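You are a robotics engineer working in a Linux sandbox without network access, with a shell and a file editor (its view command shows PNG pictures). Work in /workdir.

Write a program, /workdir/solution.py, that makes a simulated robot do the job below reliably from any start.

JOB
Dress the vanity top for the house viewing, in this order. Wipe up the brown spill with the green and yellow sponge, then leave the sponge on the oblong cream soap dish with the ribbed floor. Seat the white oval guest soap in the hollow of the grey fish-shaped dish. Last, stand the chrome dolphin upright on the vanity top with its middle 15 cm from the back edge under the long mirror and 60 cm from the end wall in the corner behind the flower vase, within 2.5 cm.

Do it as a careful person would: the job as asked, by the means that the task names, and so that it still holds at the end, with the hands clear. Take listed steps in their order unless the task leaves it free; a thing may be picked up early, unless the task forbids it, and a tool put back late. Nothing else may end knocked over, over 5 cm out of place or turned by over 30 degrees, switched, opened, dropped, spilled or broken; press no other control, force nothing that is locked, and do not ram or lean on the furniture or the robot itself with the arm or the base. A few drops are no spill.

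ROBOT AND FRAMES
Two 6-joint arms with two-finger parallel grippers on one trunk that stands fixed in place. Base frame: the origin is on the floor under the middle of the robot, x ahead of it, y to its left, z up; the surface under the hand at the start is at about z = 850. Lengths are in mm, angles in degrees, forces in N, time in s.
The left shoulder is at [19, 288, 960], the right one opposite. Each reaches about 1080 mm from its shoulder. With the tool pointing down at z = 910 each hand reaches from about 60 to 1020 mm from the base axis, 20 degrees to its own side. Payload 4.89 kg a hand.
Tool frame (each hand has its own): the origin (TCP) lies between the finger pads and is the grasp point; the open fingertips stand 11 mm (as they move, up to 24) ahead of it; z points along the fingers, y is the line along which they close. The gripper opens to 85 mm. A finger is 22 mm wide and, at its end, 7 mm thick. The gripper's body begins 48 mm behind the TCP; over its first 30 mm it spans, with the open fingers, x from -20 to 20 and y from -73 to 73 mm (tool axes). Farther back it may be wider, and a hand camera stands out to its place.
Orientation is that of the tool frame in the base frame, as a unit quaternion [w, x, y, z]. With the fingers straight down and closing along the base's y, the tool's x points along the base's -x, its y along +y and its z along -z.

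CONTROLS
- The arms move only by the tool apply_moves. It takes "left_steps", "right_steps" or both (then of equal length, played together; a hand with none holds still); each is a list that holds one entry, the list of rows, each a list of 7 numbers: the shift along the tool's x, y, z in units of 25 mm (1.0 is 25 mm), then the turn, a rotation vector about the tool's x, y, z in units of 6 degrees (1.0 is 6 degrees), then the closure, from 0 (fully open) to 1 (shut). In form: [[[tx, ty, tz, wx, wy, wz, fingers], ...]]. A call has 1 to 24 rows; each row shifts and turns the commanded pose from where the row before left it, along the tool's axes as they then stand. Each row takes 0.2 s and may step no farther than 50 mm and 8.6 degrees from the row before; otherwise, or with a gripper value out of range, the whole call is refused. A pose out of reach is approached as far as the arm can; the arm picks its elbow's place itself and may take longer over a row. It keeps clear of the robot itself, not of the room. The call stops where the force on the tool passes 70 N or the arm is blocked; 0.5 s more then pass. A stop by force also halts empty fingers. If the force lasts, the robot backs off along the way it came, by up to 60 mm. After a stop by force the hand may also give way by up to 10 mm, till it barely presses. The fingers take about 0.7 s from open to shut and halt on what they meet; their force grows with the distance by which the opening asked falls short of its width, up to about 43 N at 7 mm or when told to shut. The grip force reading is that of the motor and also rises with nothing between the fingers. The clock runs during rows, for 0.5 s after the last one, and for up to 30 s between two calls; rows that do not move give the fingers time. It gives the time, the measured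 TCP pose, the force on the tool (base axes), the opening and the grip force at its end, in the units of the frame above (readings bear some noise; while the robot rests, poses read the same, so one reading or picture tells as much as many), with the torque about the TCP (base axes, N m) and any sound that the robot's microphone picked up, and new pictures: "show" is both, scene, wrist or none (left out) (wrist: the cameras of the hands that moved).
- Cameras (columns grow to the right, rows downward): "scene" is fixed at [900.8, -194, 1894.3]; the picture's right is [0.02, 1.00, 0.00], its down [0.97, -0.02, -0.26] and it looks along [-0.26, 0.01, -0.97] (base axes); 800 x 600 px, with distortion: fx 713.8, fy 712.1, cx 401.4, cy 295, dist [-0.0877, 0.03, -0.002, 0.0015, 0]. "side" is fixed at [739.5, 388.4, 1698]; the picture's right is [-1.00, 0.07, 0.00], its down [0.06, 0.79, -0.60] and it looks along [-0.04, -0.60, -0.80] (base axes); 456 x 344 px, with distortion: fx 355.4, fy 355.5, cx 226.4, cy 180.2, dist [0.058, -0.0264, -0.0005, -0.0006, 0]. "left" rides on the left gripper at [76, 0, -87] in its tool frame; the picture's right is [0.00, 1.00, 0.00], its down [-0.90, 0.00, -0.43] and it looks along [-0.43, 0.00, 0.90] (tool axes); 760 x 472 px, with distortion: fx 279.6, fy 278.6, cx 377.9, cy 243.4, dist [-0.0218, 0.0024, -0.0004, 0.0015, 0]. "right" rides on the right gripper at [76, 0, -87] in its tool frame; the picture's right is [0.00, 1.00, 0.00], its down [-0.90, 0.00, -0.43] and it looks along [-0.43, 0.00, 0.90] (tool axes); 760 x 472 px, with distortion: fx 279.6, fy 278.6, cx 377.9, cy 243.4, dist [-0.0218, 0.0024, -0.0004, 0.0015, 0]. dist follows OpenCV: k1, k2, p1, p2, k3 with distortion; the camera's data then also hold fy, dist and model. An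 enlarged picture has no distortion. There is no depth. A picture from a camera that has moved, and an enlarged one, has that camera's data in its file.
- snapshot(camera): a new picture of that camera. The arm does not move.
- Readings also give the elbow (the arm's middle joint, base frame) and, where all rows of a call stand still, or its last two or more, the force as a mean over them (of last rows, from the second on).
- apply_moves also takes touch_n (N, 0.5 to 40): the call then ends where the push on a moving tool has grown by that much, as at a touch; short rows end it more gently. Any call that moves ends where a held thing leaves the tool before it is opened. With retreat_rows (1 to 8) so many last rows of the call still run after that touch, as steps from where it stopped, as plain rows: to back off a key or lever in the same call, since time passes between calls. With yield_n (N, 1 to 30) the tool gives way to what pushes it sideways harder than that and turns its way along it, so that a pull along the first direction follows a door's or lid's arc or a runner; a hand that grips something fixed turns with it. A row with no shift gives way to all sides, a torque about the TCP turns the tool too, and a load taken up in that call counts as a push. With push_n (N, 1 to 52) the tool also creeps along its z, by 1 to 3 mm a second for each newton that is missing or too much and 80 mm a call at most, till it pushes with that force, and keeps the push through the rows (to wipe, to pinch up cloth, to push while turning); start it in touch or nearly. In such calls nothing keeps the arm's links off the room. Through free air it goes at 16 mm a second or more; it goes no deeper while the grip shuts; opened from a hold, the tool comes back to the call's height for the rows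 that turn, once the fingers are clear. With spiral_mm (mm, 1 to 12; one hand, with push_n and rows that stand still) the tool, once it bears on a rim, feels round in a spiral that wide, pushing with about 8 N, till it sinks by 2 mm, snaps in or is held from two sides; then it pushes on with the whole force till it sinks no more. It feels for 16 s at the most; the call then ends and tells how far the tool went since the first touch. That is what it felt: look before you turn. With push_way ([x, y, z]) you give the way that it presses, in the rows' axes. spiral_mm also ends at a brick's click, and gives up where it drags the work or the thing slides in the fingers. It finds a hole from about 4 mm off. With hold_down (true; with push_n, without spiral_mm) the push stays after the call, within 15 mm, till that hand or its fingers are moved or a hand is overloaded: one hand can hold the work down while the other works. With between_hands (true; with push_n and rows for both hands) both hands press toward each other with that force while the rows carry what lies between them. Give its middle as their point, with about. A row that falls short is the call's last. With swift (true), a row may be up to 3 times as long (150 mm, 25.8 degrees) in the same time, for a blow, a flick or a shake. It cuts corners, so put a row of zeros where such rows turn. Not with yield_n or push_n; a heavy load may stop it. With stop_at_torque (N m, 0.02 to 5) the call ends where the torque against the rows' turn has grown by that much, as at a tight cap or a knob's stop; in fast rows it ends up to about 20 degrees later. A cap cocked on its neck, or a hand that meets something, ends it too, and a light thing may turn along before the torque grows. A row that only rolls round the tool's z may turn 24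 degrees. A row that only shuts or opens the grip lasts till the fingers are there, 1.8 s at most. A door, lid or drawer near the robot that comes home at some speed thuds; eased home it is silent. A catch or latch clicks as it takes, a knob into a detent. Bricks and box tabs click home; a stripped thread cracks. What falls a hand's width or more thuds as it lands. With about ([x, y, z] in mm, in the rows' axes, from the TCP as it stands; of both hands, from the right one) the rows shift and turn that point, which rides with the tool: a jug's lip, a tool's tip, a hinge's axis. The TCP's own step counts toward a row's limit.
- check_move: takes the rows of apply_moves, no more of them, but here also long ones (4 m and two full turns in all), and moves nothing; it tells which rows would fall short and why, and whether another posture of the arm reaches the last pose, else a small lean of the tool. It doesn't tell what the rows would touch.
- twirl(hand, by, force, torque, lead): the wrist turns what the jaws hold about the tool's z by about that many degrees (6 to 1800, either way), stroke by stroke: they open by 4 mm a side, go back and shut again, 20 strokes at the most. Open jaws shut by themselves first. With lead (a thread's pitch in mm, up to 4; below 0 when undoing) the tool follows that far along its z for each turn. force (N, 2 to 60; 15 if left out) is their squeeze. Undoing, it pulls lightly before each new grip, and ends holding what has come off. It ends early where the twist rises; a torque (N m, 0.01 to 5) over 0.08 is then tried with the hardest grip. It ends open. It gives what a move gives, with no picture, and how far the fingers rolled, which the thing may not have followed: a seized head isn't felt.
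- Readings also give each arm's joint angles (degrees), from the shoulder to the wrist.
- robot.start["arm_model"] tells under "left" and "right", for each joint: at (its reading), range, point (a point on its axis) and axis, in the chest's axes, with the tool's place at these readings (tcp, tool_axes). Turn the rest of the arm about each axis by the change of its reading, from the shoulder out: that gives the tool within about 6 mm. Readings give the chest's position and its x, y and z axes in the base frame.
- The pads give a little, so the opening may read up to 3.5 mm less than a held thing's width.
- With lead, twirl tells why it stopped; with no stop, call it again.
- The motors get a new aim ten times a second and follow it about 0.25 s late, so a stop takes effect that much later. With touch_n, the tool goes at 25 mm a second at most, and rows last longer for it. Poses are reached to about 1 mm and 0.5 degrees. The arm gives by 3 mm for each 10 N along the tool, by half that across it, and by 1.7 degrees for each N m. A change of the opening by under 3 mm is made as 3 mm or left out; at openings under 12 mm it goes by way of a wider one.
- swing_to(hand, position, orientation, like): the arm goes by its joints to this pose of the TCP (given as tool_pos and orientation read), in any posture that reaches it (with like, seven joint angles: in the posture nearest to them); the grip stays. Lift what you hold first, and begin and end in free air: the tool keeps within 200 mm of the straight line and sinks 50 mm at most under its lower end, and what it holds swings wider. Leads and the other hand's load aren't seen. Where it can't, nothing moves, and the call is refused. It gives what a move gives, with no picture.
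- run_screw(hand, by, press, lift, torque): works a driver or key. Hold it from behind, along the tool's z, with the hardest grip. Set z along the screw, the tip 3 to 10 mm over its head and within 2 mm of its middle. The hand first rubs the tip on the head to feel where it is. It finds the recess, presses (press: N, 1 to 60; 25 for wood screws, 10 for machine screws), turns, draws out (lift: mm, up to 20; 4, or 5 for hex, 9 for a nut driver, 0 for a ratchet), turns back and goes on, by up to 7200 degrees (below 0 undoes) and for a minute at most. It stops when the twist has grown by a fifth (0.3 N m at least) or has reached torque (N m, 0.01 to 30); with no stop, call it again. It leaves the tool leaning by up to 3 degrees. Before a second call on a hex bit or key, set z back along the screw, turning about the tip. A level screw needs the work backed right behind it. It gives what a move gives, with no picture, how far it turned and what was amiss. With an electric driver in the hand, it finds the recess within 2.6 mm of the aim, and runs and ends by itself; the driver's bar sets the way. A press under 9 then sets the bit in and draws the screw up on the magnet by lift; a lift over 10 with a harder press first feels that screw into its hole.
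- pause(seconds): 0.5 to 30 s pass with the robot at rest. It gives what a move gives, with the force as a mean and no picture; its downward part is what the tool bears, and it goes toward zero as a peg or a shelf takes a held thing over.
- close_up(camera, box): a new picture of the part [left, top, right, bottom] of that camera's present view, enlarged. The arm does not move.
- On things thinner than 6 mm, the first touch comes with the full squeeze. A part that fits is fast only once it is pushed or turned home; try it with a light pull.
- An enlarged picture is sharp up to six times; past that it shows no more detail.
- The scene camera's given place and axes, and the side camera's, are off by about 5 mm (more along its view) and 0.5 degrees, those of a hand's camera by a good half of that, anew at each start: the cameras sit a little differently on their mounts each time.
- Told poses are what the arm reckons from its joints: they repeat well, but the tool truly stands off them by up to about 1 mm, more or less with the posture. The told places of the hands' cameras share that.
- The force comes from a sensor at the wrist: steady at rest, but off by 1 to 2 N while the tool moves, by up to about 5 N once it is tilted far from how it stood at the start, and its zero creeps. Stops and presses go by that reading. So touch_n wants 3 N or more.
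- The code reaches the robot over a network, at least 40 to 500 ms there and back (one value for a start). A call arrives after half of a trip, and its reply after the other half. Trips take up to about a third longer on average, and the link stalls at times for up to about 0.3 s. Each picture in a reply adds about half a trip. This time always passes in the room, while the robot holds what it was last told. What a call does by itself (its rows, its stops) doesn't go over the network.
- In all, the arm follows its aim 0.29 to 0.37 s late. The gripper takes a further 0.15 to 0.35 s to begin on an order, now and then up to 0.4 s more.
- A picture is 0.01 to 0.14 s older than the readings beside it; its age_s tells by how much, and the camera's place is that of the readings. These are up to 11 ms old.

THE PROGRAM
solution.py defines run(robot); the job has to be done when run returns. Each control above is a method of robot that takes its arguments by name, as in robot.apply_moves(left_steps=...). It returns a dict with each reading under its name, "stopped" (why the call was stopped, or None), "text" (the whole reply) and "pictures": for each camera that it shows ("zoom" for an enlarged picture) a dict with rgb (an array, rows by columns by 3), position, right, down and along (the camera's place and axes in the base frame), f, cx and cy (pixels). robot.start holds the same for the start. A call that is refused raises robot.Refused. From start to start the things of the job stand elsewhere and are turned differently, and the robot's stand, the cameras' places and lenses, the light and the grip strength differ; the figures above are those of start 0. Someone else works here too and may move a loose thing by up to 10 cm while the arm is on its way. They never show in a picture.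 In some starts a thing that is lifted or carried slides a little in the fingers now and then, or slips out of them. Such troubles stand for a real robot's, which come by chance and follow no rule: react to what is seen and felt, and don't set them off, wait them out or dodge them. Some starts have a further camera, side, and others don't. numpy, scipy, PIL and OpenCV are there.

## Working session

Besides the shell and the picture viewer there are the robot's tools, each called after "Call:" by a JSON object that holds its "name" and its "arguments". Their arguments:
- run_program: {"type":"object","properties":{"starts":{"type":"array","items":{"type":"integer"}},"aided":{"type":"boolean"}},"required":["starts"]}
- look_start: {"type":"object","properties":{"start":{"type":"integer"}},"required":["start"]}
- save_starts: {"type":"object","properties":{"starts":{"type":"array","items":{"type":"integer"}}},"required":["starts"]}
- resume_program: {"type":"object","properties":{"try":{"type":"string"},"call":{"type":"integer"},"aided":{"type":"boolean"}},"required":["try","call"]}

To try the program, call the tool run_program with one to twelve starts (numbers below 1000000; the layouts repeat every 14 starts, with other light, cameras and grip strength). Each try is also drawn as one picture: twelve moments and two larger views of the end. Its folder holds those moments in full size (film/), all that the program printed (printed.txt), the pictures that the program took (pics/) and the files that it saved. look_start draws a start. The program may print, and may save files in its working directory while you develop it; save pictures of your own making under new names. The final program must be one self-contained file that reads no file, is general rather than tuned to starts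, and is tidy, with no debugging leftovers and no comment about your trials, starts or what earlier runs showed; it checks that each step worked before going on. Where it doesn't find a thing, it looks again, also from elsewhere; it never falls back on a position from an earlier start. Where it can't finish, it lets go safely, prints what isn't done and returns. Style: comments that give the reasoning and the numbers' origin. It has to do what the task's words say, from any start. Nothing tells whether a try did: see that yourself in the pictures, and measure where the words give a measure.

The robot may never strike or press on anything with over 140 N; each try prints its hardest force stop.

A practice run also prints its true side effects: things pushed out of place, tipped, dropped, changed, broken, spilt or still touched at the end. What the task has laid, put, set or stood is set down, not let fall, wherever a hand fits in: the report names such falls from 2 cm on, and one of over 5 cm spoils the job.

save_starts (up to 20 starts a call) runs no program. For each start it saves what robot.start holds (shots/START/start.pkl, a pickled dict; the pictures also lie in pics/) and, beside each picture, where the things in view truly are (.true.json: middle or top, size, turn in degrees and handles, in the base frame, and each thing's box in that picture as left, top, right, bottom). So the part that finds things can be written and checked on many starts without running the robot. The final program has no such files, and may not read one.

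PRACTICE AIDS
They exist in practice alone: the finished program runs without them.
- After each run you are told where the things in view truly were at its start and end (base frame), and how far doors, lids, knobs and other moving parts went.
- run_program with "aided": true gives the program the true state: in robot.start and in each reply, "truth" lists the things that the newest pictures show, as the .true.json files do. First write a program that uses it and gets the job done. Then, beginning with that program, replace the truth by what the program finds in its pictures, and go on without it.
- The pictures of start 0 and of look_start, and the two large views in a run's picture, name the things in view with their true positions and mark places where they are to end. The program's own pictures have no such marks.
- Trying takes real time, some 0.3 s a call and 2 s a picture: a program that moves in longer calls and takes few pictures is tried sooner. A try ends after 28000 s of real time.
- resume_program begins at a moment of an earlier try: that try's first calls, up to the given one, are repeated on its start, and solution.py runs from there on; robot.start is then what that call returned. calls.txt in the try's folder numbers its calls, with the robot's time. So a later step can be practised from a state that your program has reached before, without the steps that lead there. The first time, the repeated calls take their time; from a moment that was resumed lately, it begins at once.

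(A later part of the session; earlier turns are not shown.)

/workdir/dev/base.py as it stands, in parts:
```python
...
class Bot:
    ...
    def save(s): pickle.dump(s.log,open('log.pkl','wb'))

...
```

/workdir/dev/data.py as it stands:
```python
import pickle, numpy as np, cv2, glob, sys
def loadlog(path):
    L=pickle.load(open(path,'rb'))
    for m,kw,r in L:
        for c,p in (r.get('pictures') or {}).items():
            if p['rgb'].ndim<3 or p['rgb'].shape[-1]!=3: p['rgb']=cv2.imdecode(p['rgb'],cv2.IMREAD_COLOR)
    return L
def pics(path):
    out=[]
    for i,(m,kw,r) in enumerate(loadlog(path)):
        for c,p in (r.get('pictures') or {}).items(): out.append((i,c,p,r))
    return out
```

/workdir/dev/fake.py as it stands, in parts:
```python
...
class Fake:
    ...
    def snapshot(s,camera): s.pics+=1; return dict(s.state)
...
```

```bash
cd /workdir && sed -n 890,1270p solution.py
```

```text
# ------------------------------------------------------------------------------------- the job

# Poses of the left and the right hand for an overview. The first pair leans forward, so that the
# walls are in view; the others see the top from elsewhere.
LOOKOUTS = np.array([[(540, 110, 1260, 0, 0, 22), (540, -420, 1260, 0, 0, 22)],
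                     [(720, 30, 1200, 0, 0, 0), (720, -400, 1200, 0, 0, 0)],
                     [(620, 200, 1160, 0, 0, 15), (620, -250, 1160, 0, 0, 15)]], float)
ATTEMPTS = 12                             # fresh starts after a mishap, before giving up
NUDGES = 5                                # pushes for one thing, at most


class Job:
    def __init__(self, robot):
        self.robot, self.room = robot, Room()
        self.left, self.right = self.arms = Arm(robot, "left"), Arm(robot, "right")
        self.wiped = self.measured = False
        self.tried = Counter()                # grips made so far, so that a new try differs
        self.nudges = Counter()               # pushes given to each thing

    # --- moving

    def move(self, arm, corners, **options):
        """Follows a path, and checks that the hand has arrived with its load."""
        why = arm.follow(corners, **options)
        self.check_hold(arm)
        if why or length((arm.pose - corners[-1])[:2]) > 10:
            raise Mishap(f"the {arm.side} hand did not arrive ({why or 'out of reach'})")

    def check_hold(self, arm):
        if arm.grasp and not arm.loaded:
            raise Mishap(f"the {arm.grasp.name} slipped out of the fingers")

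    def go(self, arm, goal, spare=()):
        """Moves through free air."""
        path = plan_route(self.room, arm, goal, spare)
        if path is None:
            raise Mishap(f"the {arm.side} hand has no clear way")
        self.move(arm, path, step=HANDLING[arm.grasp.name].pace if arm.grasp else 32)

    def park(self, *arms):
        """High before the top on the arm's own side: out of the other's way and out of view."""
        for arm in arms:
            goal = np.array([480, arm.base[1] * 1.1, 1180, 0, 0, 0])
            if effort(arm.pose, goal) > 20:
                self.go(arm, goal)

    def make_way(self, arm):
        """Only one arm is over the top at a time."""
        self.park(self.left if arm is self.right else self.right)

    def touch_down(self, arm, pose):
        """Lowers the load until it is borne, and returns how far above the pose that is."""
        touched = arm.follow([raised(pose, -12)], step=10, touch_n=3.5)
        self.check_hold(arm)
        if not touched:
            raise Mishap(f"the {arm.grasp.name} met nothing to rest on")
        return arm.pose[2] - pose[2]

    def let_go(self, arm):
        """Opens only a little, to keep off a dish's walls, and rises straight up."""
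        grasp, name = arm.grasp, arm.grasp.name
        self.room.spots[name] = self.room.rested(name, grasp.spot(arm.pose))
        self.room.doubts[name], arm.grasp = np.inf, None
        arm.set_gap(grasp.width + (30 if name == DOLPHIN else 9))
        self.move(arm, [raised(arm.pose, rise_for(grasp))], step=12)

    # --- looking

    def look(self, arm=None):
        """A new picture from a hand's camera, or else from the scene camera."""
        camera = arm.side if arm else "scene"
        data = self.robot.snapshot(camera=camera)["pictures"][camera]
        balls = [np.concatenate(parts) for parts in zip(*(each.cover() for each in self.arms))]
        # The scene camera is off by about 0.5 degrees, a hand's by half that: allow twice this.
        return Picture(data, balls, *((arm.axes @ arm.mount, 0.008) if arm else (0.0, 0.016)))

    def views(self, arm, points, near, subject=None):
        """Pictures of the points from up to three places close to the pose `near`."""
        poses, taken = plan_view(self.room, arm, points, near, subject), 0
        for _ in range(8):
            if taken == 3 or not len(poses):
                return
            pose, poses = poses[0], poses[effort(poses, poses[0]) > 70]
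            if plan_route(self.room, arm, pose) is not None:
                self.go(arm, pose)
                taken += 1
                yield self.look(arm)

    def refine(self, picture, *spare):
        """Corrects the spots of the things that happen to be in view."""
        for name in self.room.others(*spare):
            if self.room.shows(picture, name):
                self.room.locate(picture, name)

    def inspect(self, arm, name, near):
        """Finds a thing from close by. Returns how far it had moved (2 degrees count as 1 mm)."""
        room, last = self.room, self.room.spots[name]
        for picture in self.views(arm, marks(name, last), near, name):
            self.refine(picture, name)
            if room.locate(picture, name, MOVED):
                room.doubts[name] = min(room.doubts[name], CLOSE_LOOK)
                change = room.spots[name] - last
                return max(length(change[:2]), abs(wrap(change[3])) / 2)
        room.doubts[name] = np.inf
        raise Mishap(f"no close view of the {name} was to be had")

    def watch(self):
        """Checks with the scene camera whether anything in its view has been moved."""
        room, picture = self.room, self.look()
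        for name in SURE:
            if name in room.spots and room.shows(picture, name):
                if not (room.locate(picture, name) or room.locate(picture, name, MOVED)):
                    room.doubts[name] = np.inf

    def survey(self, lookouts):
        """Finds the walls, the things and the spill, wherever they are."""
        room = self.room
        self.park(*self.arms)
        scene, overviews = self.look(), []
        for arm, lookout in zip(self.arms, lookouts):
            self.go(arm, lookout)
            overviews.append(self.look(arm))
            self.park(arm)
        if not self.measured:
            self.find_walls(overviews)
        for name in SURE:
            found = any(room.locate(picture, name, np.inf) for picture in (scene, *overviews))
            if not found and name not in room.spots:
                raise Mishap(f"the {name} is not to be seen")
        for picture in overviews:
            self.refine(picture)
        for picture in (*overviews, scene):
            if room.spill is None:
                room.find_spill(picture)
        if room.spill is None:
            raise Mishap("the spill is not to be seen")
        if not self.measured:
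            self.measure_walls()

    def find_walls(self, overviews):
        """The robot faces the mirror, with the corner and the vase to its right."""
        room, distances = self.room, np.arange(750, 1400, 2.0)
        score, yaw, back = dark_line(overviews, np.arange(-10, 10.1, 0.5), distances[:250],
                                     np.arange(-600, 300, 10))
        end_score, _, end = dark_line(overviews[1:], [yaw - 90], distances,
                                      np.arange(back - 500, back, 10))
        if min(score, end_score) < 0.12:      # a true crease scores 0.25 or more from this far
            raise Mishap("the walls are not to be seen")
        room.yaw, room.back, room.end = yaw, back, end

    def measure_walls(self):
        """Measures each wall again from close by, abreast of the dolphin's place."""
        room, arm, near = self.room, self.right, np.arange(-24, 25.0)
        self.go(arm, np.r_[room.at(480, 290, 280), room.yaw, 0, 0])
        end_score, _, end = dark_line([self.look(arm)], [room.yaw - 90], room.end + near,
                                      room.back + np.arange(-500, 0, 10))
        self.go(arm, np.r_[room.at(330, FROM_END, 280), room.yaw, 0, 0])
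        score, _, back = dark_line([self.look(arm)], [room.yaw], room.back + near,
                                   FROM_END - room.end + np.arange(-150, 150, 5))
        if min(score, end_score) < 0.3:       # from here a true crease scores 0.7 or more
            raise Mishap("the walls are not where they seemed")
        # The shade lies on the top, so its darkest line is about 3 mm short of the wall.
        room.back, room.end, self.measured = back + 3, end + 3, True

    # --- the steps

    def target(self, name, origin):
        """The spot where a thing is to end; the dolphin faces as it did at its origin."""
        if name == DOLPHIN:
            return np.r_[self.room.at(FROM_BACK, FROM_END), origin[3]]
        return raised(self.room.spots[DISH_OF[name]], SEAT[name])

    def in_place(self, name):
        """Whether a close look has found a thing in its place, and no later one elsewhere."""
        room, concerned = self.room, (name, DISH_OF.get(name, name))
        if not all(one in room.spots and room.doubts[one] <= CLOSE_LOOK for one in concerned):
            return False
        spot = room.spots[name]
        target = self.target(name, spot)
        along, across = abs(turned((spot - target)[:2], -target[3]))
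        if name == SPONGE:                    # the dish is 15 and 13 mm larger all round
            askew = abs(wrap(spot[3] - target[3], 180))
            return self.wiped and along < 14 and across < 10 and askew < 15
        if name == SOAP:                      # its middle 5 mm within the flat floor of 71 by 49 mm
            return np.hypot(along / 30.5, across / 19.5) < 1
        return np.hypot(along, across) < 9    # keeps most of the 25 mm for errors in measuring

    def nudge(self, name):
        """Gently pushes a thing that the fingers cannot get round, if a close look agrees."""
        spot = self.room.spots[name]
        arm = min(self.arms, key=lambda arm: length(arm.base - spot[:3]))
        self.make_way(arm)
        over = np.r_[spot[:2], TOP + SIZE[name][2] + 30, 0, 0, 0]
        if self.inspect(arm, name, over) > 6 or self.in_place(name):
            return
        if self.nudges[name] >= NUDGES:
            raise Mishap(f"no grip on the {name} is clear and in reach")
        self.nudges[name] += 1
        arm, first, last = plan_nudge(self.room, self.arms, name)
        self.make_way(arm)
        arm.set_gap(0)
        self.go(arm, raised(first, 45))
        arm.follow([first, last], step=10, touch_n=5)     # what does not slide at 5 N is stuck
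        self.move(arm, [raised(arm.pose + 0.15 * (first - last), 50)], step=12)
        arm.set_gap(85)
        self.inspect(arm, name, arm.pose)

    def reach_for(self, name):
        """Brings an open hand just above a thing, and returns arm and grasp.

        Returns None if the thing proves to be in its place, or had to be nudged instead.
        """
        room, doubted = self.room, False
        for _ in range(5):
            plan = plan_grasp(room, self.arms, name, self.target(name, room.spots[name]),
                              () if self.wiped else room.spill, self.tried)
            if plan is None:
                self.nudge(name)
                return None
            arm, grasp = plan
            self.make_way(arm)
            arm.closure = 1 - opening(grasp) / 85
            moved = self.inspect(arm, name, raised(arm.holding(grasp, room.spots[name]), 30))
            if self.in_place(name):
                return None
            if moved > 20 or grip_strain(room, arm, grasp) >= NO_WAY:
                continue
            spot = grasp.origin = room.spots[name]
            self.go(arm, raised(arm.holding(grasp, spot), rise_for(grasp)),
                    (name, *room.dishes_under(name, spot)))
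            # The fingers now hide part of it, so this last look only asks whether it is still
            # there. It is overruled if it has just been proved wrong by a clear view.
            score, now = track(self.look(arm), name, spot, 15)
            there = score > 0.7 * SURE[name] and length((now - spot)[:2]) < 6
            if there or (doubted and moved < 4):
                return arm, grasp
            doubted = True
        raise Mishap(f"the {name} does not keep still")

    def pick(self, arm, grasp):
        """Grips and lifts a thing, and checks by the opening that it sits as planned."""
        name, how = grasp.name, HANDLING[grasp.name]
        pose = arm.holding(grasp, grasp.origin)
        self.tried[name, arm.side, grasp.yaw, grasp.pitch] += 1
        arm.follow([pose], step=10, touch_n=5)
        if effort(arm.pose, pose) > 5:
            arm.follow([raised(pose, rise_for(grasp))], step=12)
            raise Mishap(f"the fingers met something on the way down to the {name}")
        arm.set_gap(how.squeeze)
        arm.grasp = grasp
        del self.room.spots[name]
        if not arm.loaded or abs(arm.gap - (how.squeeze or grasp.width)) > 5:
            self.let_go(arm)
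            raise Mishap(f"the fingers did not close on the {name} as planned")
        gripped = arm.gap
        self.move(arm, [raised(pose, how.hover)], step=10)
        if name != SPONGE and arm.gap < gripped - 0.7:    # both are round: a slide narrows the grip
            raise Mishap(f"the {name} slid down in the fingers")
        self.watch()

    def wipe(self, arm):
        """Rubs to and fro over what is left of the spill, until a close look shows no more."""
        room, stained = self.room, self.room.spill
        for stroke in range(5):
            ends, _ = plan_wipe(room, arm, arm.grasp, room.spill)
            if ends is None:
                raise Mishap("with this grip the sponge cannot get at the spill")
            ends = ends[np.argsort(effort(arm.pose, ends))]
            self.go(arm, raised(ends[0], 18))
            if self.touch_down(arm, ends[0]) > 16:
                raise Mishap("the sponge came down on something")
            ends[:, 2] = arm.pose[2]
            # 6 N press the whole face down and leave the fingertips 10 mm above the top.
            self.move(arm, [ends[1], ends[0]] * 2, step=22, push_n=6,
                      push_way=(-arm.axes[2]).tolist())
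            self.move(arm, [raised(arm.pose, 40)], step=15)
            left_over = self.remains(arm, stained)
            # Under 3 places (12 square mm) are the picture's grain. A speck that outlasts
            # several strokes aimed at it belongs to the top.
            if len(left_over) < 3 + 4 * stroke:
                self.wiped = True
                return
            room.spill = left_over
        raise Mishap("the spill does not come off")

    def remains(self, arm, stained):
        """What is still brown on and around the stained places."""
        room, middle = self.room, (stained.min(0) + stained.max(0)) / 2
        offsets = np.dstack(np.meshgrid(*[np.arange(-110, 111, 2.0)] * 2))
        places = np.dstack([middle + offsets, np.full(offsets.shape[:2], TOP)])
        apart = cKDTree(stained).query(places[..., :2])[0]
        unseen, brown = apart < 2, np.zeros(apart.shape, bool)
        ring = places[(apart > 8) & (apart < 10)]
        for picture in self.views(arm, ring[::len(ring) // 24 + 1], arm.pose):
            seen, stains = room.stains(picture, places)
            unseen &= ~seen
            brown |= stains & (apart < 16)
            if unseen.sum() <= 0.04 * (apart < 2).sum():
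                return places[brown, :2]
        if unseen.sum() > 0.2 * (apart < 2).sum():
            raise Mishap("the wiped place cannot be seen")
        return places[brown, :2]

    def put(self, arm):
        """Sets the held thing down in its place by touch, and checks it from close by."""
        grasp, name, dish = arm.grasp, arm.grasp.name, DISH_OF.get(arm.grasp.name)

        def release():
            pose, cost = plan_release(self.room, arm, grasp, self.target(name, grasp.origin))
            if cost >= NO_WAY:
                raise Mishap(f"with this grip the {name} cannot be put in its place")
            return pose, raised(pose, HANDLING[name].hover - SEAT.get(name, 0) + abs(pose[4]) / 2)

        for _ in range(3):
            if dish is None or self.inspect(arm, dish, release()[1]) < 20:
                break
        pose, above = release()
        self.go(arm, above, (dish,))
        if self.touch_down(arm, pose) > 16 and dish:
            raise Mishap(f"the {name} came down on the rim")
        self.let_go(arm)
        self.inspect(arm, name, arm.pose)

    def work(self):
        """Does the first step that is not done, until a last look finds all in place."""
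        for _ in range(12):
            self.park(*self.arms)
            self.watch()
            waiting = [name for name in HANDLING if not self.in_place(name)]
            if not waiting:
                return
            ready = self.reach_for(waiting[0])
            if ready:
                self.pick(*ready)
                if not self.wiped:
                    self.wipe(ready[0])
                self.put(ready[0])
        raise Mishap("the things do not stay in their places")

    def free_hands(self):
        """After a mishap: a thing still held is set down where it was taken, or else right here."""
        for arm in self.arms:
            if arm.grasp:                     # a grip that went slack may hold yet: read it afresh
                arm.reply = self.robot.pause(seconds=1)
            if arm.grasp and arm.loaded:
                grasp = arm.grasp
                with suppress(Mishap):
                    hover = HANDLING[grasp.name].hover
                    self.go(arm, raised(arm.holding(grasp, grasp.origin), hover))
                with suppress(Mishap):
                    self.check_hold(arm)
                    self.touch_down(arm, raised(arm.pose, TOP - grasp.spot(arm.pose)[2]))
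            if arm.grasp:
                self.let_go(arm)


def run(robot):
    job = Job(robot)
    for attempt in range(ATTEMPTS):
        try:
            job.free_hands()
            job.survey(LOOKOUTS[attempt % len(LOOKOUTS)])
            job.work()
            print("The spill is wiped up, and sponge, soap and dolphin are in their places.")
            return
        except (Mishap, robot.Refused) as trouble:
            print(f"Looking again, because {trouble}.")
    with suppress(Mishap, robot.Refused):
        job.free_hands()
        job.park(*job.arms)
    undone = [] if job.wiped else ["wiping up the spill"]
    undone += [f"placing the {name}" for name in HANDLING if not job.in_place(name)]
    print("Not done:", ", ".join(undone) or "the last check")
```

```bash
cd /workdir && cat src/z_dev.py && ls dev && head -60 runs/017_start105/calls.txt | cut -c1-220
```

```text
# ---- development harness (records only)
import pickle, time, traceback
NAMES = {"sponge": SPONGE, "guest soap": SOAP, "chrome dolphin": DOLPHIN, "soap dish": RIBBED, "spa dish": FISH}
DEBUG = []
def true_spots(things):
    out = {}
    for t in things:
        n = NAMES.get(t["name"])
        if n == SPONGE:
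            k = np.array(t["corners"]); e = max([k[1]-k[0]+k[2]-k[3], k[2]-k[1]+k[3]-k[0]], key=lambda v: np.hypot(*v[:2]))
            out[n] = np.r_[t["centre"][:2], t["centre"][2]-16, np.degrees(np.arctan2(e[1], e[0]))]
        elif n == FISH: out[n] = np.r_[t["top"][:2], t["top"][2]-4, t["yaw"]]
        elif n == SOAP: out[n] = np.r_[t["centre"][:2], t["centre"][2]-17, t["yaw"]]
        elif n: out[n] = np.r_[t["centre"][:2], t["centre"][2]-68 if n == DOLPHIN else TOP, t["yaw"]]
    return out
def ints(a): return np.round(a).astype(int).tolist()
class Recorder:
    def __init__(s, robot):
        s.robot, s.start, s.Refused, s.log, s.known, s.camera = robot, robot.start, robot.Refused, [], {}, None
        s.note("start", {}, robot.start)
    def say(s, *a): DEBUG.append(" ".join(map(str, (len(s.log)-1, *a))))
    def note(s, name, kw, r):
        r2 = dict(r)
        r2["pictures"] = {c: {**p, "rgb": cv2.imencode(".png", np.ascontiguousarray(p["rgb"]))[1]} for c, p in (r.get("pictures") or {}).items()}
        s.log.append((name, kw, r2)); s.camera = kw.get("camera", s.camera)
        if r.get("stopped"): s.say("STOP", r["stopped"][:70])
        for n, spot in true_spots(r.get("truth") or []).items():
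            if n in s.known and length(spot[:3]-s.known[n][:3]) > 4: s.say("[truth]", n, ints(s.known[n]), "->", ints(spot))
            s.known[n] = spot
    def __getattr__(s, name):
        def call(**kw):
            r = getattr(s.robot, name)(**kw); s.note(name, kw, r); return r
        return call
def _instrument(rec):
    G = globals(); last = []
    def wrap_fn(name):
        f = G[name]
        def g(*a):
            r = f(*a); last.append((name, r)); return r
        G[name] = g
    wrap_fn("track")
    s0 = G["search"]
    def search_(*a):
        n = len(last); r = s0(*a); del last[n:]; last.append(("search", r)); return r
    G["search"] = search_
    loc = Room.locate
    def locate(self, picture, name, reach=0.0):
        last.clear(); ok = loc(self, picture, name, reach)
        def err(sp):
            if name not in rec.known: return str(ints(sp))
            e = sp - rec.known[name]; return "e%.0f,%.0f,%.0f" % (length(e[:2]), e[2], wrap(e[3], 360 if name == DOLPHIN else 180))
        rec.say("loc", rec.camera, name, "ok" if ok else "MISS", *("%s %.2f %s" % (k[0], sc, err(sp)) for k, (sc, sp) in last),
                "| map", err(self.spots[name]) if name in self.spots else None, "d%.1f" % self.doubts.get(name, -1))
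        return ok
    Room.locate = locate
    def trace(cls, name, text):
        f = getattr(cls, name)
        def g(*a, **k):
            try: r = f(*a, **k)
            except Mishap as m:
                if not hasattr(m, "said"): m.said = 1; rec.say("MISHAP in", name, m)
                raise
            t = text(r, *a)
            if t: rec.say(name, t)
            return r
        setattr(cls, name, g)
    trace(Job, "reach_for", lambda r, j, n: r and "%s %s yaw %s pitch %s pt %s last %.2f" % (n, r[0].side, r[1].yaw, r[1].pitch, ints(r[1].point), last[-1][1][0]))
    trace(Job, "pick", lambda r, j, a, g: "gap %.1f force %.1f" % (a.gap, a.reading("finger_force")))
    trace(Job, "touch_down", lambda r, j, a, p: "%s %+.1f gap %.1f force %.1f pose %s" % (a.grasp.name, r, a.gap, a.reading("finger_force"), ints(p)))
    trace(Job, "remains", lambda r, j, a, s: "%d of %d" % (len(r), len(s)))
    trace(Job, "survey", lambda r, j, l: "walls %.1f %.0f %.0f spill %s" % (j.room.yaw, j.room.back, j.room.end, ints(j.room.spill.mean(0))))
    trace(Job, "nudge", lambda r, j, n: n)
    for n in ("put", "wipe", "work", "free_hands"): trace(Job, n, lambda *a: None)
_run = run
def run(robot):
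    rec = Recorder(robot); _instrument(rec); t = time.process_time()
    try: _run(rec)
    except Exception: DEBUG.append(traceback.format_exc()); raise
    finally:
        rec.say("cpu %.0f" % (time.process_time()-t))
        open("debug.txt", "w").write("\n".join(DEBUG)+"\n"); pickle.dump(rec.log, open("log.pkl", "wb"))
a.png
base.py
calib.pkl
calib.py
cand.pkl
cand.py
corner.py
data.py
dry.py
ev.py
events.py
fake.py
false.py
feat.py
feat2.py
fing.py
glob_.py
heights.py
inner.py
items.pkl
kin.py
look.py
m0.png
m12.png
m18.png
m2.py
m6.png
m_left.png
m_right.png
m_side.png
margins.py
montage.py
mp.py
notes.py
prof.py
rect.py
replay.py
soap.py
spill.py
summ.py
surv.py
t1.py
tune.py
walls.py
1 2.0 s apply_moves
2 3.6 s apply_moves
3 3.8 s snapshot
4 7.3 s apply_moves
5 7.6 s snapshot
6 11.1 s apply_moves
7 13.0 s apply_moves
8 13.2 s snapshot
9 15.2 s apply_moves
10 32.2 s apply_moves
11 32.4 s snapshot
12 35.5 s apply_moves
13 35.7 s snapshot
14 38.7 s apply_moves
15 38.8 s snapshot
16 46.7 s apply_moves
17 46.9 s snapshot
18 49.5 s apply_moves
19 49.7 s snapshot
20 51.8 s apply_moves
21 54.2 s apply_moves
22 55.7 s apply_moves
23 55.9 s snapshot
24 59.8 s apply_moves
25 61.4 s apply_moves
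26 67.0 s apply_moves
27 68.4 s apply_moves
28 70.4 s apply_moves
29 70.6 s snapshot
30 75.1 s apply_moves
31 75.3 s snapshot
32 78.0 s apply_moves
33 80.3 s apply_moves
34 81.9 s apply_moves
35 83.2 s apply_moves
36 86.0 s apply_moves
37 86.2 s snapshot
38 88.6 s apply_moves
39 88.8 s snapshot
40 92.2 s apply_moves
41 92.3 s snapshot
42 97.8 s apply_moves
43 98.0 s snapshot
44 102.2 s apply_moves
45 102.4 s snapshot
46 106.6 s apply_moves
47 109.0 s apply_moves
48 109.2 s snapshot
49 111.7 s apply_moves
50 129.6 s snapshot
51 136.2 s apply_moves
52 136.3 s snapshot
53 139.7 s apply_moves
54 139.8 s snapshot
55 142.1 s apply_moves
56 142.3 s snapshot
57 147.8 s apply_moves
58 148.0 s snapshot
59 150.9 s apply_moves
60 151.1 s snapshot
```

```bash
cd /workdir && ls runs/017_start105/pics | grep png | head -24 | tr '\n' ' '; echo; ls runs/017_start92/pics | grep png | head -40 | tr '\n' ' '; python3 -c "
from PIL import Image, ImageDraw
import glob
fs=[f for f in sorted(glob.glob('runs/017_start105/pics/*.png')) if 16<=int(f.split('/')[-1][:3])<=46]
W=Image.new('RGB',(3*600,3*400))
for i,f in enumerate(fs[:9]):
    im=Image.open(f).convert('RGB'); im.thumbnail((600,400))
    ImageDraw.Draw(im).text((5,5),f.split('/')[-1],fill=(255,0,0))
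    W.paste(im,((i%3)*600,(i//3)*400))
W.save('/tmp/m105.png')
"; cat dev/replay.py | head -60; cat dev/fake.py | head -120
```

```text
000_left.png 000_right.png 000_scene.png 000_side.png 003_scene.png 005_left.png 009_right.png 013_right.png 015_right.png 018_scene.png 021_left.png 023_left.png 028_scene.png 036_left.png 039_left.png 047_left.png 049_left.png 052_left.png 055_scene.png 057_left.png 061_right.png 063_scene.png 065_left.png 068_left.png 
000_left.png 000_right.png 000_scene.png 000_side.png 004_scene.png 006_left.png 010_right.png 014_right.png 016_right.png 019_scene.png 022_right.png 024_right.png 029_scene.png 036_right.png 039_right.png 046_right.png 049_scene.png 051_right.png 054_right.png 056_right.png 059_right.png 061_right.png 066_scene.png 075_scene.png 077_left.png 081_right.png 083_scene.png 085_right.png 087_right.png 092_scene.png 100_scene.png 102_left.png 105_right.png 107_scene.png 109_right.png 111_right.png 115_scene.png 123_scene.png 125_left.png 128_right.png """Rebuild a Job's picture at a logged call."""
from ev import *
S=build(('a_head','b_see','c_room','d_plan','e_job'))
import ev; ev.S=S
class R: pass
def job_at(L,i,grasps={}):
    r=R(); r.start=L[0][2]; r.snapshot=lambda camera:L[i][2]
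    job=S.Job(r); known={}
    for m,kw,rep in L[:i+1]:
        known.update(true_spots(rep.get('truth') or []))
        if 'left_tool_pos' in rep:
            for a in job.arms: a.reply=rep
    v=[np.array(t['top']) for t in L[0][2]['truth'] if t['name']=='vanity top'][0]
    job.room.back,job.room.end=v[0]+250,850-v[1]
    for a in job.arms:
        a.grasp=grasps.get(a.side)
        if a.grasp: known.pop(a.grasp.name)
    job.room.spots=known; job.room.doubts={n:4 for n in known}
    cam=L[i][1]['camera']
    return job,job.look({'left':job.left,'right':job.right}.get(cam)),v
if __name__=='__main__':
    L=loadlog('../runs/007_start21/log.pkl')
    for i in (29,35):
        job,P,v=job_at(L,i,{'left':S.Grasp(S.SPONGE,0,30,np.array([-7,0,33.1]),65)})
        G=job.room.grid(2); seen,b=job.room.stains(P,G); b&=np.linalg.norm(G[...,:2]-[748,-171],axis=-1)<70
        h=(G[b]-P.eye)@P.matrix.T; print(i,b.sum(),np.round(h[:,:2]/h[:,2:])[::max(1,b.sum()//6)].tolist())
"""Kinematic stand-in for the robot, to exercise the planners offline (truth-based harness only)."""
import sys, json, pickle, time, numpy as np
sys.path.insert(0,'/workdir')
import solution as S
from scipy.spatial.transform import Rotation as Rot
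class Fake:
    class Refused(Exception): pass
    def __init__(s,st):
        s.start=pickle.load(open(f'/workdir/shots/{st}/start.pkl','rb'))
        s.start['truth']=json.load(open(f'/workdir/shots/{st}/pics/000_scene.true.json'))['things']
        s.state={k:v for k,v in s.start.items() if k not in('pictures','arm_model')}
        s.rows=0;s.calls=0;s.pics=0
    def apply_moves(s,left_steps=None,right_steps=None,**kw):
        s.calls+=1
        for h,st in(('left',left_steps),('right',right_steps)):
            if not st: continue
            p=np.array(s.state[h+'_tool_pos']);R=Rot.from_quat(np.roll(s.state[h+'_orientation'],-1))
            assert 1<=len(st[0])<=24
            for r in st[0]:
                s.rows+=1
                assert np.linalg.norm(r[:3])<=2 and np.linalg.norm(r[3:6])<=8.6/6 and 0<=r[6]<=1
                p=p+R.apply(np.array(r[:3])*25);R=R*Rot.from_rotvec(np.array(r[3:6])*6,degrees=True)
            if kw.get('touch_n')==3 or kw.get('touch_n')==3.5: p=p+[0,0,12]
            s.state=dict(s.state);s.state[h+'_tool_pos']=list(p);s.state[h+'_orientation']=list(np.roll(R.as_quat(),1));s.state[h+'_finger_gap']=max(85*(1-r[6]),40)
        return dict(s.state)
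    def snapshot(s,camera): s.pics+=1; return dict(s.state)
if __name__=='__main__':
    import os; os.chdir('/tmp')
    for st in map(int,sys.argv[1:]):
        f=Fake(st);t=time.time();print('=====',st);S.run(f);print('rows',f.rows,'calls',f.calls,'pics',f.pics,'cpu %.1f'%(time.time()-t))
```

View /tmp/m105.png

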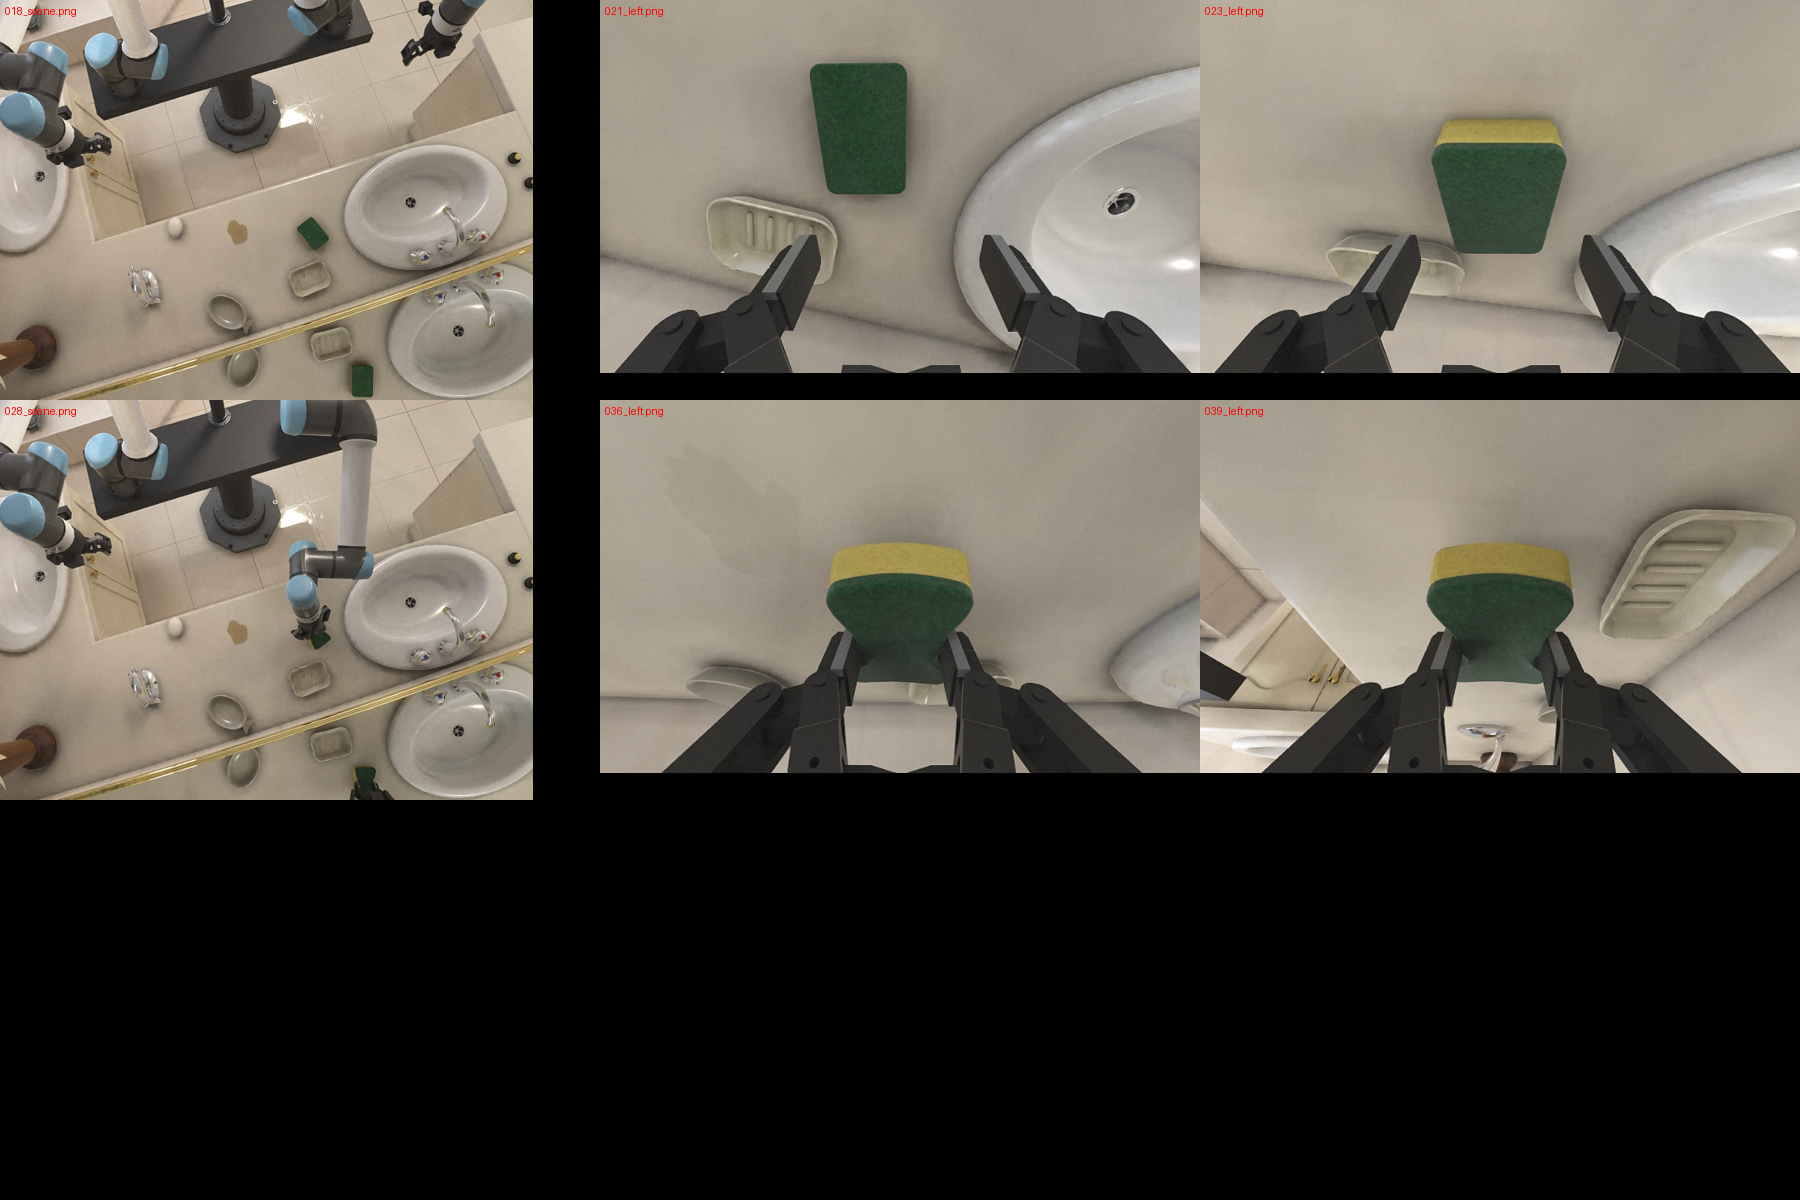

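```bash
cd /workdir && python3 -c "
from PIL import Image, ImageDraw
import glob
fs=['runs/017_start105/pics/%s.png'%n for n in ('047_left','049_left','052_left')]+sorted(glob.glob('runs/017_start105/film/*'))[3:4]
W=Image.new('RGB',(2*760,2*472))
for i,f in enumerate(fs[:9]):
    im=Image.open(f).convert('RGB'); im.thumbnail((760,472))
    ImageDraw.Draw(im).text((5,5),f.split('/')[-1],fill=(255,0,0))
    W.paste(im,((i%2)*760,(i//2)*472))
W.save('/tmp/m105.png')
"; cat runs/017_start105/pics/039_left.json; cat runs/017_start105/pics/047_left.json; cat dev/ev.py; cat dev/summ.py; cat dev/events.py
```

```text
{"position": [822.8, 115.0, 990.7], "right": [0.9959, 0.0905, -0.0011], "down": [0.064, -0.6955, 0.7157], "along": [0.064, -0.7128, -0.6984], "f": 279.6, "cx": 377.9, "cy": 243.4, "fy": 278.6, "dist": [-0.0218, 0.0024, -0.0004, 0.0015, 0], "model": "radial", "age_s": 0.025}{"position": [866.9, 49.9, 1125.5], "right": [0.7519, -0.6593, 0.0039], "down": [-0.6488, -0.7388, 0.1825], "along": [-0.1174, -0.1398, -0.9832], "f": 279.6, "cx": 377.9, "cy": 243.4, "fy": 278.6, "dist": [-0.0218, 0.0024, -0.0004, 0.0015, 0], "model": "radial", "age_s": 0.052}import sys, glob, pickle, os, time, numpy as np, cv2
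from data import loadlog
from base import quat_R
def build(parts=('a_head','b_see','c_room')):
    import types
    m=types.ModuleType('S'); sys.modules['S']=m
    exec(compile(''.join(open(f'/workdir/src/{p}.py').read() for p in parts),'S','exec'),m.__dict__)
    return m
S=build()
NAMES={"sponge":S.SPONGE,"guest soap":S.SOAP,"chrome dolphin":S.DOLPHIN,"soap dish":S.RIBBED,"spa dish":S.FISH}
def true_spots(things):
    out={}
    for t in things:
        n=NAMES.get(t["name"])
        if n==S.SPONGE:
            k=np.array(t["corners"]); e=max([k[1]-k[0]+k[2]-k[3],k[2]-k[1]+k[3]-k[0]],key=lambda v:np.hypot(*v[:2]))
            out[n]=np.r_[t["centre"][:2],t["centre"][2]-16,np.degrees(np.arctan2(e[1],e[0]))]
        elif n==S.FISH: out[n]=np.r_[t["top"][:2],t["top"][2]-4,t["yaw"]]
        elif n==S.SOAP: out[n]=np.r_[t["centre"][:2],t["centre"][2]-17,t["yaw"]]
        elif n: out[n]=np.r_[t["centre"][:2],t["foot_top_z"][0],t["yaw"]]
    return out
def samples(path):
    """yield (tag, camera, data, balls, truth spots, held, vanity)"""
    L=loadlog(path); known={}; v=None
    for i,(m,kw,r) in enumerate(L):
        if 'left_tool_pos' in r: rd=r
        known={**known,**true_spots(r.get('truth') or [])}
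        for t in r.get('truth') or []:
            if t['name']=='vanity top': v=np.array(t['top'])
        for c,p in (r.get('pictures') or {}).items():
            balls=None; held=None; p['_rd']={k:x for k,x in rd.items() if k!='pictures'}
            if c in('left','right'):
                P=np.array(rd[c+'_tool_pos']); R=quat_R(rd[c+'_orientation']); b=S.hand_balls(rd[c+'_finger_gap'])
                C,rad=P+b[:,:3]@R.T,b[:,3]
                for n in (S.SPONGE,S.SOAP,S.DOLPHIN):
                    if rd[c+'_finger_force']>3 and rd[c+'_finger_gap']<66 and np.linalg.norm(known[n][:2]-P[:2])<40 and known[n][2]>858:
                        held=n; bb=np.array(S.BALLS[n],float); C=np.r_[C,S.placed(bb[:,:3],known[n])]; rad=np.r_[rad,bb[:,3]]
                balls=(C,rad+1)
            yield (f"{path.split('/')[-2]}:{i}",c,p,balls,dict(known),held,v)
def shots(s):
    d=pickle.load(open(f'/workdir/shots/{s}/start.pkl','rb'))
    import json
    T=[t for f in glob.glob(f'/workdir/shots/{s}/pics/*.true.json') for t in json.load(open(f))['things']]
    v=[np.array(t['top']) for t in T if t['name']=='vanity top'][0]
    for c,p in d['pictures'].items():
        balls=None; p['_rd']={k:x for k,x in d.items() if k!='pictures'}
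        if c in('left','right'):
            P=np.array(d[c+'_tool_pos']); R=quat_R(d[c+'_orientation']); b=S.hand_balls(85); balls=(P+b[:,:3]@R.T,b[:,3]+1)
        yield (f'shot{s}',c,p,balls,true_spots(T),None,v)
def draw(pic,rgb,name,spot,col=(255,0,0),k=1):
    pts,out=S.outline(name,S.turned(pic.eye-spot[:3],-spot[3]),48)
    h=(S.placed(pts,spot)-pic.eye)@pic.matrix.T
    for u,v,w in h:
        if w>1: cv2.circle(rgb,(int((u/w+.5)*k*16-8),int((v/w+.5)*k*16-8)),12,col,-1,cv2.LINE_AA,4)
def show(pic,p,k=1):
    K=np.array([[p['f'],0,p['cx']],[0,p['fy'],p['cy']],[0,0,1]])
    im=cv2.undistort(np.ascontiguousarray(p['rgb']),K,np.array(p['dist']))
    im[np.isnan(pic.cues['light']),2]=160
    return cv2.resize(im,None,fx=k,fy=k,interpolation=cv2.INTER_CUBIC)

def corrected(items):
    """apply the finger calibration (from the first picture of each hand)"""
    from fing import mount_error
    off={}
    for tag,c,p,balls,T,held,v in items:
        if c in('left','right'):
            A=np.array([p['right'],p['down'],p['along']])
            if c not in off:
                d=p['_rd']; R=quat_R(d[c+'_orientation'])
                off[c]=A@R@mount_error(S.Picture(p),np.array(d[c+'_tool_pos']),R,d[c+'_finger_gap'])[0]
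            p=dict(p); p['position']=np.array(p['position'])+off[c]@A
        yield tag,c,p,balls,T,held,v
import sys,glob,re
for d in sorted(glob.glob(f'/workdir/runs/{sys.argv[1]}_start*'),key=lambda x:int(x.split('start')[-1])):
    try: L=open(d+'/debug.txt').read().splitlines()
    except FileNotFoundError: print(d,'no debug'); continue
    out=[]
    for l in L:
        if 'MISS' in l or 'MISHAP' in l or 'Traceback' in l or 'Error' in l or ('STOP' in l and 'changed by' not in l): out.append(l[:130])
        elif ' loc ' in l:
            m=re.search(r'map e(\d+),(-?\d+),(-?\d+) d([\d.]+|inf)',l)
            if m and int(m[1])>float(m[4])+1: out.append('ERR '+l[:130])
    rem=[l.split()[2] for l in L if ' remains ' in l]; td=[re.search(r'([+-][\d.]+) gap',l)[1] for l in L if 'touch_down' in l and 'MISHAP' not in l]
    last=[l.split()[-1] for l in L if 'reach_for' in l and 'MISHAP' not in l]
    print(d.split('/')[-1],'remains',*rem,'| touch',*td,'| last',*last,'|',L[-1])
    for o in out: print('     ',o)
import sys,pickle,numpy as np
from base import quat_R
def centre(t): return np.array(t.get('centre',t.get('top')),float)
def events(path):
    L=pickle.load(open(path,'rb')); last={}; rel={}
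    for i,(m,kw,r) in enumerate(L):
        if 'left_tool_pos' in r: rd=r
        for t in r.get('truth') or []:
            n=t['name']; c=centre(t)
            held=None
            for h in('left','right'):
                p=np.array(rd[h+'_tool_pos']); R=quat_R(rd[h+'_orientation'])
                if np.linalg.norm(p-c)<60 and rd[h+'_finger_force']>3 and n in('sponge','guest soap','chrome dolphin') and rd[h+'_finger_gap']<66: held=h; loc=R.T@(c-p)
            if held:
                if n in rel and np.linalg.norm(loc-rel[n])>2.5: print('   slide',i,n,np.round(rel[n],1),np.round(loc,1),t.get('tilt'),{k:v for k,v in kw.items() if 'steps' not in k and k!='push_way'})
                rel[n]=loc
            else:
                if n in last and n not in rel and np.linalg.norm(c-last[n])>3: print('   moved',i,n,last[n],c,t.get('yaw'))
                rel.pop(n,None)
            last[n]=c
if __name__=='__main__':
    for p in sys.argv[1:]: print(p); events(p)
```

View /tmp/m105.png

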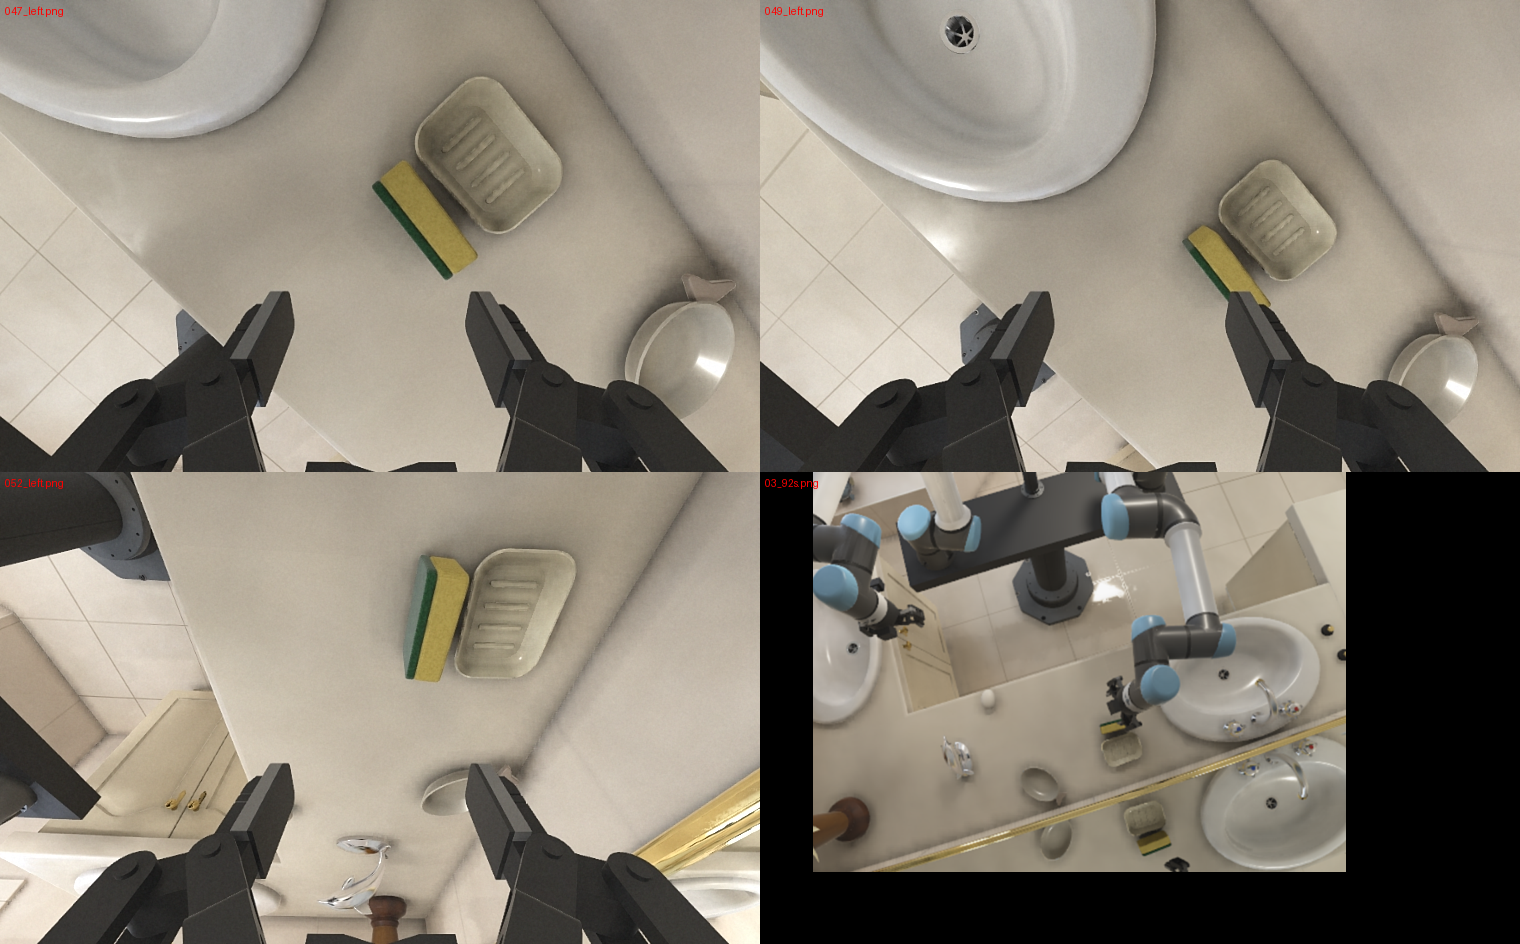

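```bash
cd /workdir && cp solution.py /workdir/dev/final_v11.py && cp -r src src_v11 && cat > solution.py <<'E'
import numpy as np
def run(robot):
    s = robot.start
    print({k: v for k, v in s.items() if k.startswith("left") or k in ("stopped", "clock")})
    for cam in ("left", "scene", "side"):
        try:
            r = robot.snapshot(camera=cam)
        except robot.Refused as e:
            print(cam, e); continue
        for t in r.get("truth") or []:
            if t["name"] in ("sponge", "soap dish"):
                print(cam, {k: v for k, v in t.items() if k not in ("box",)})
E
echo ok
```

```text
ok
```

Call:
{"name": "resume_program", "arguments": {"try": "017_start105", "call": 32, "aided": true}}

```text
start 105: the program ran to its end; ended at 79 s after 3 calls; force stops 0; side effects: sponge is still touched; picture: runs/018_start105/film.png
truly, at the start (base frame, mm): sponge middle [830.0, 63.0, 866.0]; soap dish middle [966.0, 7.0, 862.0], turned 94.0 degrees; guest soap middle [673.0, -363.0, 867.0], turned -15.0 degrees; spa dish top [985.0, -277.0, 854.0], turned 40.0 degrees; chrome dolphin middle [823.0, -502.0, 918.0], turned -180.0 degrees; vanity top top [830.0, -250.0, 850.0], turned -180.0 degrees
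truly, at the end (base frame, mm): sponge middle [962.0, 2.0, 905.0]; soap dish middle [966.0, 7.0, 862.0], turned 94.0 degrees; guest soap middle [673.0, -363.0, 867.0], turned -15.0 degrees; spa dish top [985.0, -277.0, 854.0], turned 40.0 degrees; chrome dolphin middle [823.0, -502.0, 918.0], turned -180.0 degrees; vanity top top [830.0, -250.0, 850.0], turned -180.0 degrees; fish soap dish middle [993.0, -270.0, 865.0], turned 40.0 degrees; vanity top drawer middle [793.0, -90.0, 638.0], slid to 0.0 (shut 0.0, open 293.0); side basin cold tap middle [1010.0, 365.0, 919.0], turned to 0.0 degrees (shut 0.0, open 90.0)
truly, parts that move: left power point switch turns from -10 (shut) to 10 (open) degrees: -10 at the start, -10 to -10 on the way, -10 at the end; side basin cold tap turns from 0 (shut) to 90 (open) degrees: 0 at the start, 0 to 0 on the way, 0 at the end; vanity top drawer slides from 0 (shut) to 293 (open) mm: 0 at the start, 0 to 0 on the way, 0 at the end
{'stopped': None, 'clock': 78.0, 'left_tool_pos': [954.6, 11.6, 928.9], 'left_orientation': [0.22, 0.684, 0.696, -0.015], 'left_contact_force': [-0.6, 0.4, -0.2], 'left_ft_torque': [-0.12, -0.05, -0.02], 'left_finger_gap': 42.8, 'left_finger_force': 5.0, 'left_joint angles': [13.2, 68.1, 0.0, 23.1, 112.4, 75.6, -73.1], 'left_elbow': [441.9, 323.0, 1119.0], "left joints allow a turn about the tool's z of": [100.0, -240.0]}
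left {'name': 'sponge', 'centre': [962.0, 2.0, 905.0], 'corners': [[933.0, -44.0, 907.0], [999.0, -39.0, 901.0], [993.0, 47.0, 905.0], [928.0, 44.0, 910.0]], 'top_z': 930.0}
left {'name': 'soap dish', 'centre': [966.0, 7.0, 862.0], 'size': [125.0, 90.0, 24.0], 'yaw': 94.0, 'tilt': 0, 'foot_top_z': [850.0, 874.0]}
scene {'name': 'sponge', 'centre': [962.0, 2.0, 905.0], 'corners': [[933.0, -44.0, 907.0], [998.0, -39.0, 901.0], [993.0, 47.0, 905.0], [928.0, 44.0, 910.0]], 'top_z': 930.0}
scene {'name': 'soap dish', 'centre': [966.0, 7.0, 862.0], 'size': [125.0, 90.0, 24.0], 'yaw': 94.0, 'tilt': 0, 'foot_top_z': [850.0, 874.0]}
side {'name': 'sponge', 'centre': [962.0, 2.0, 905.0], 'corners': [[933.0, -44.0, 907.0], [998.0, -39.0, 901.0], [993.0, 47.0, 905.0], [928.0, 44.0, 910.0]], 'top_z': 930.0}
side {'name': 'soap dish', 'centre': [966.0, 7.0, 862.0], 'size': [125.0, 90.0, 24.0], 'yaw': 94.0, 'tilt': 0, 'foot_top_z': [850.0, 874.0]}
```

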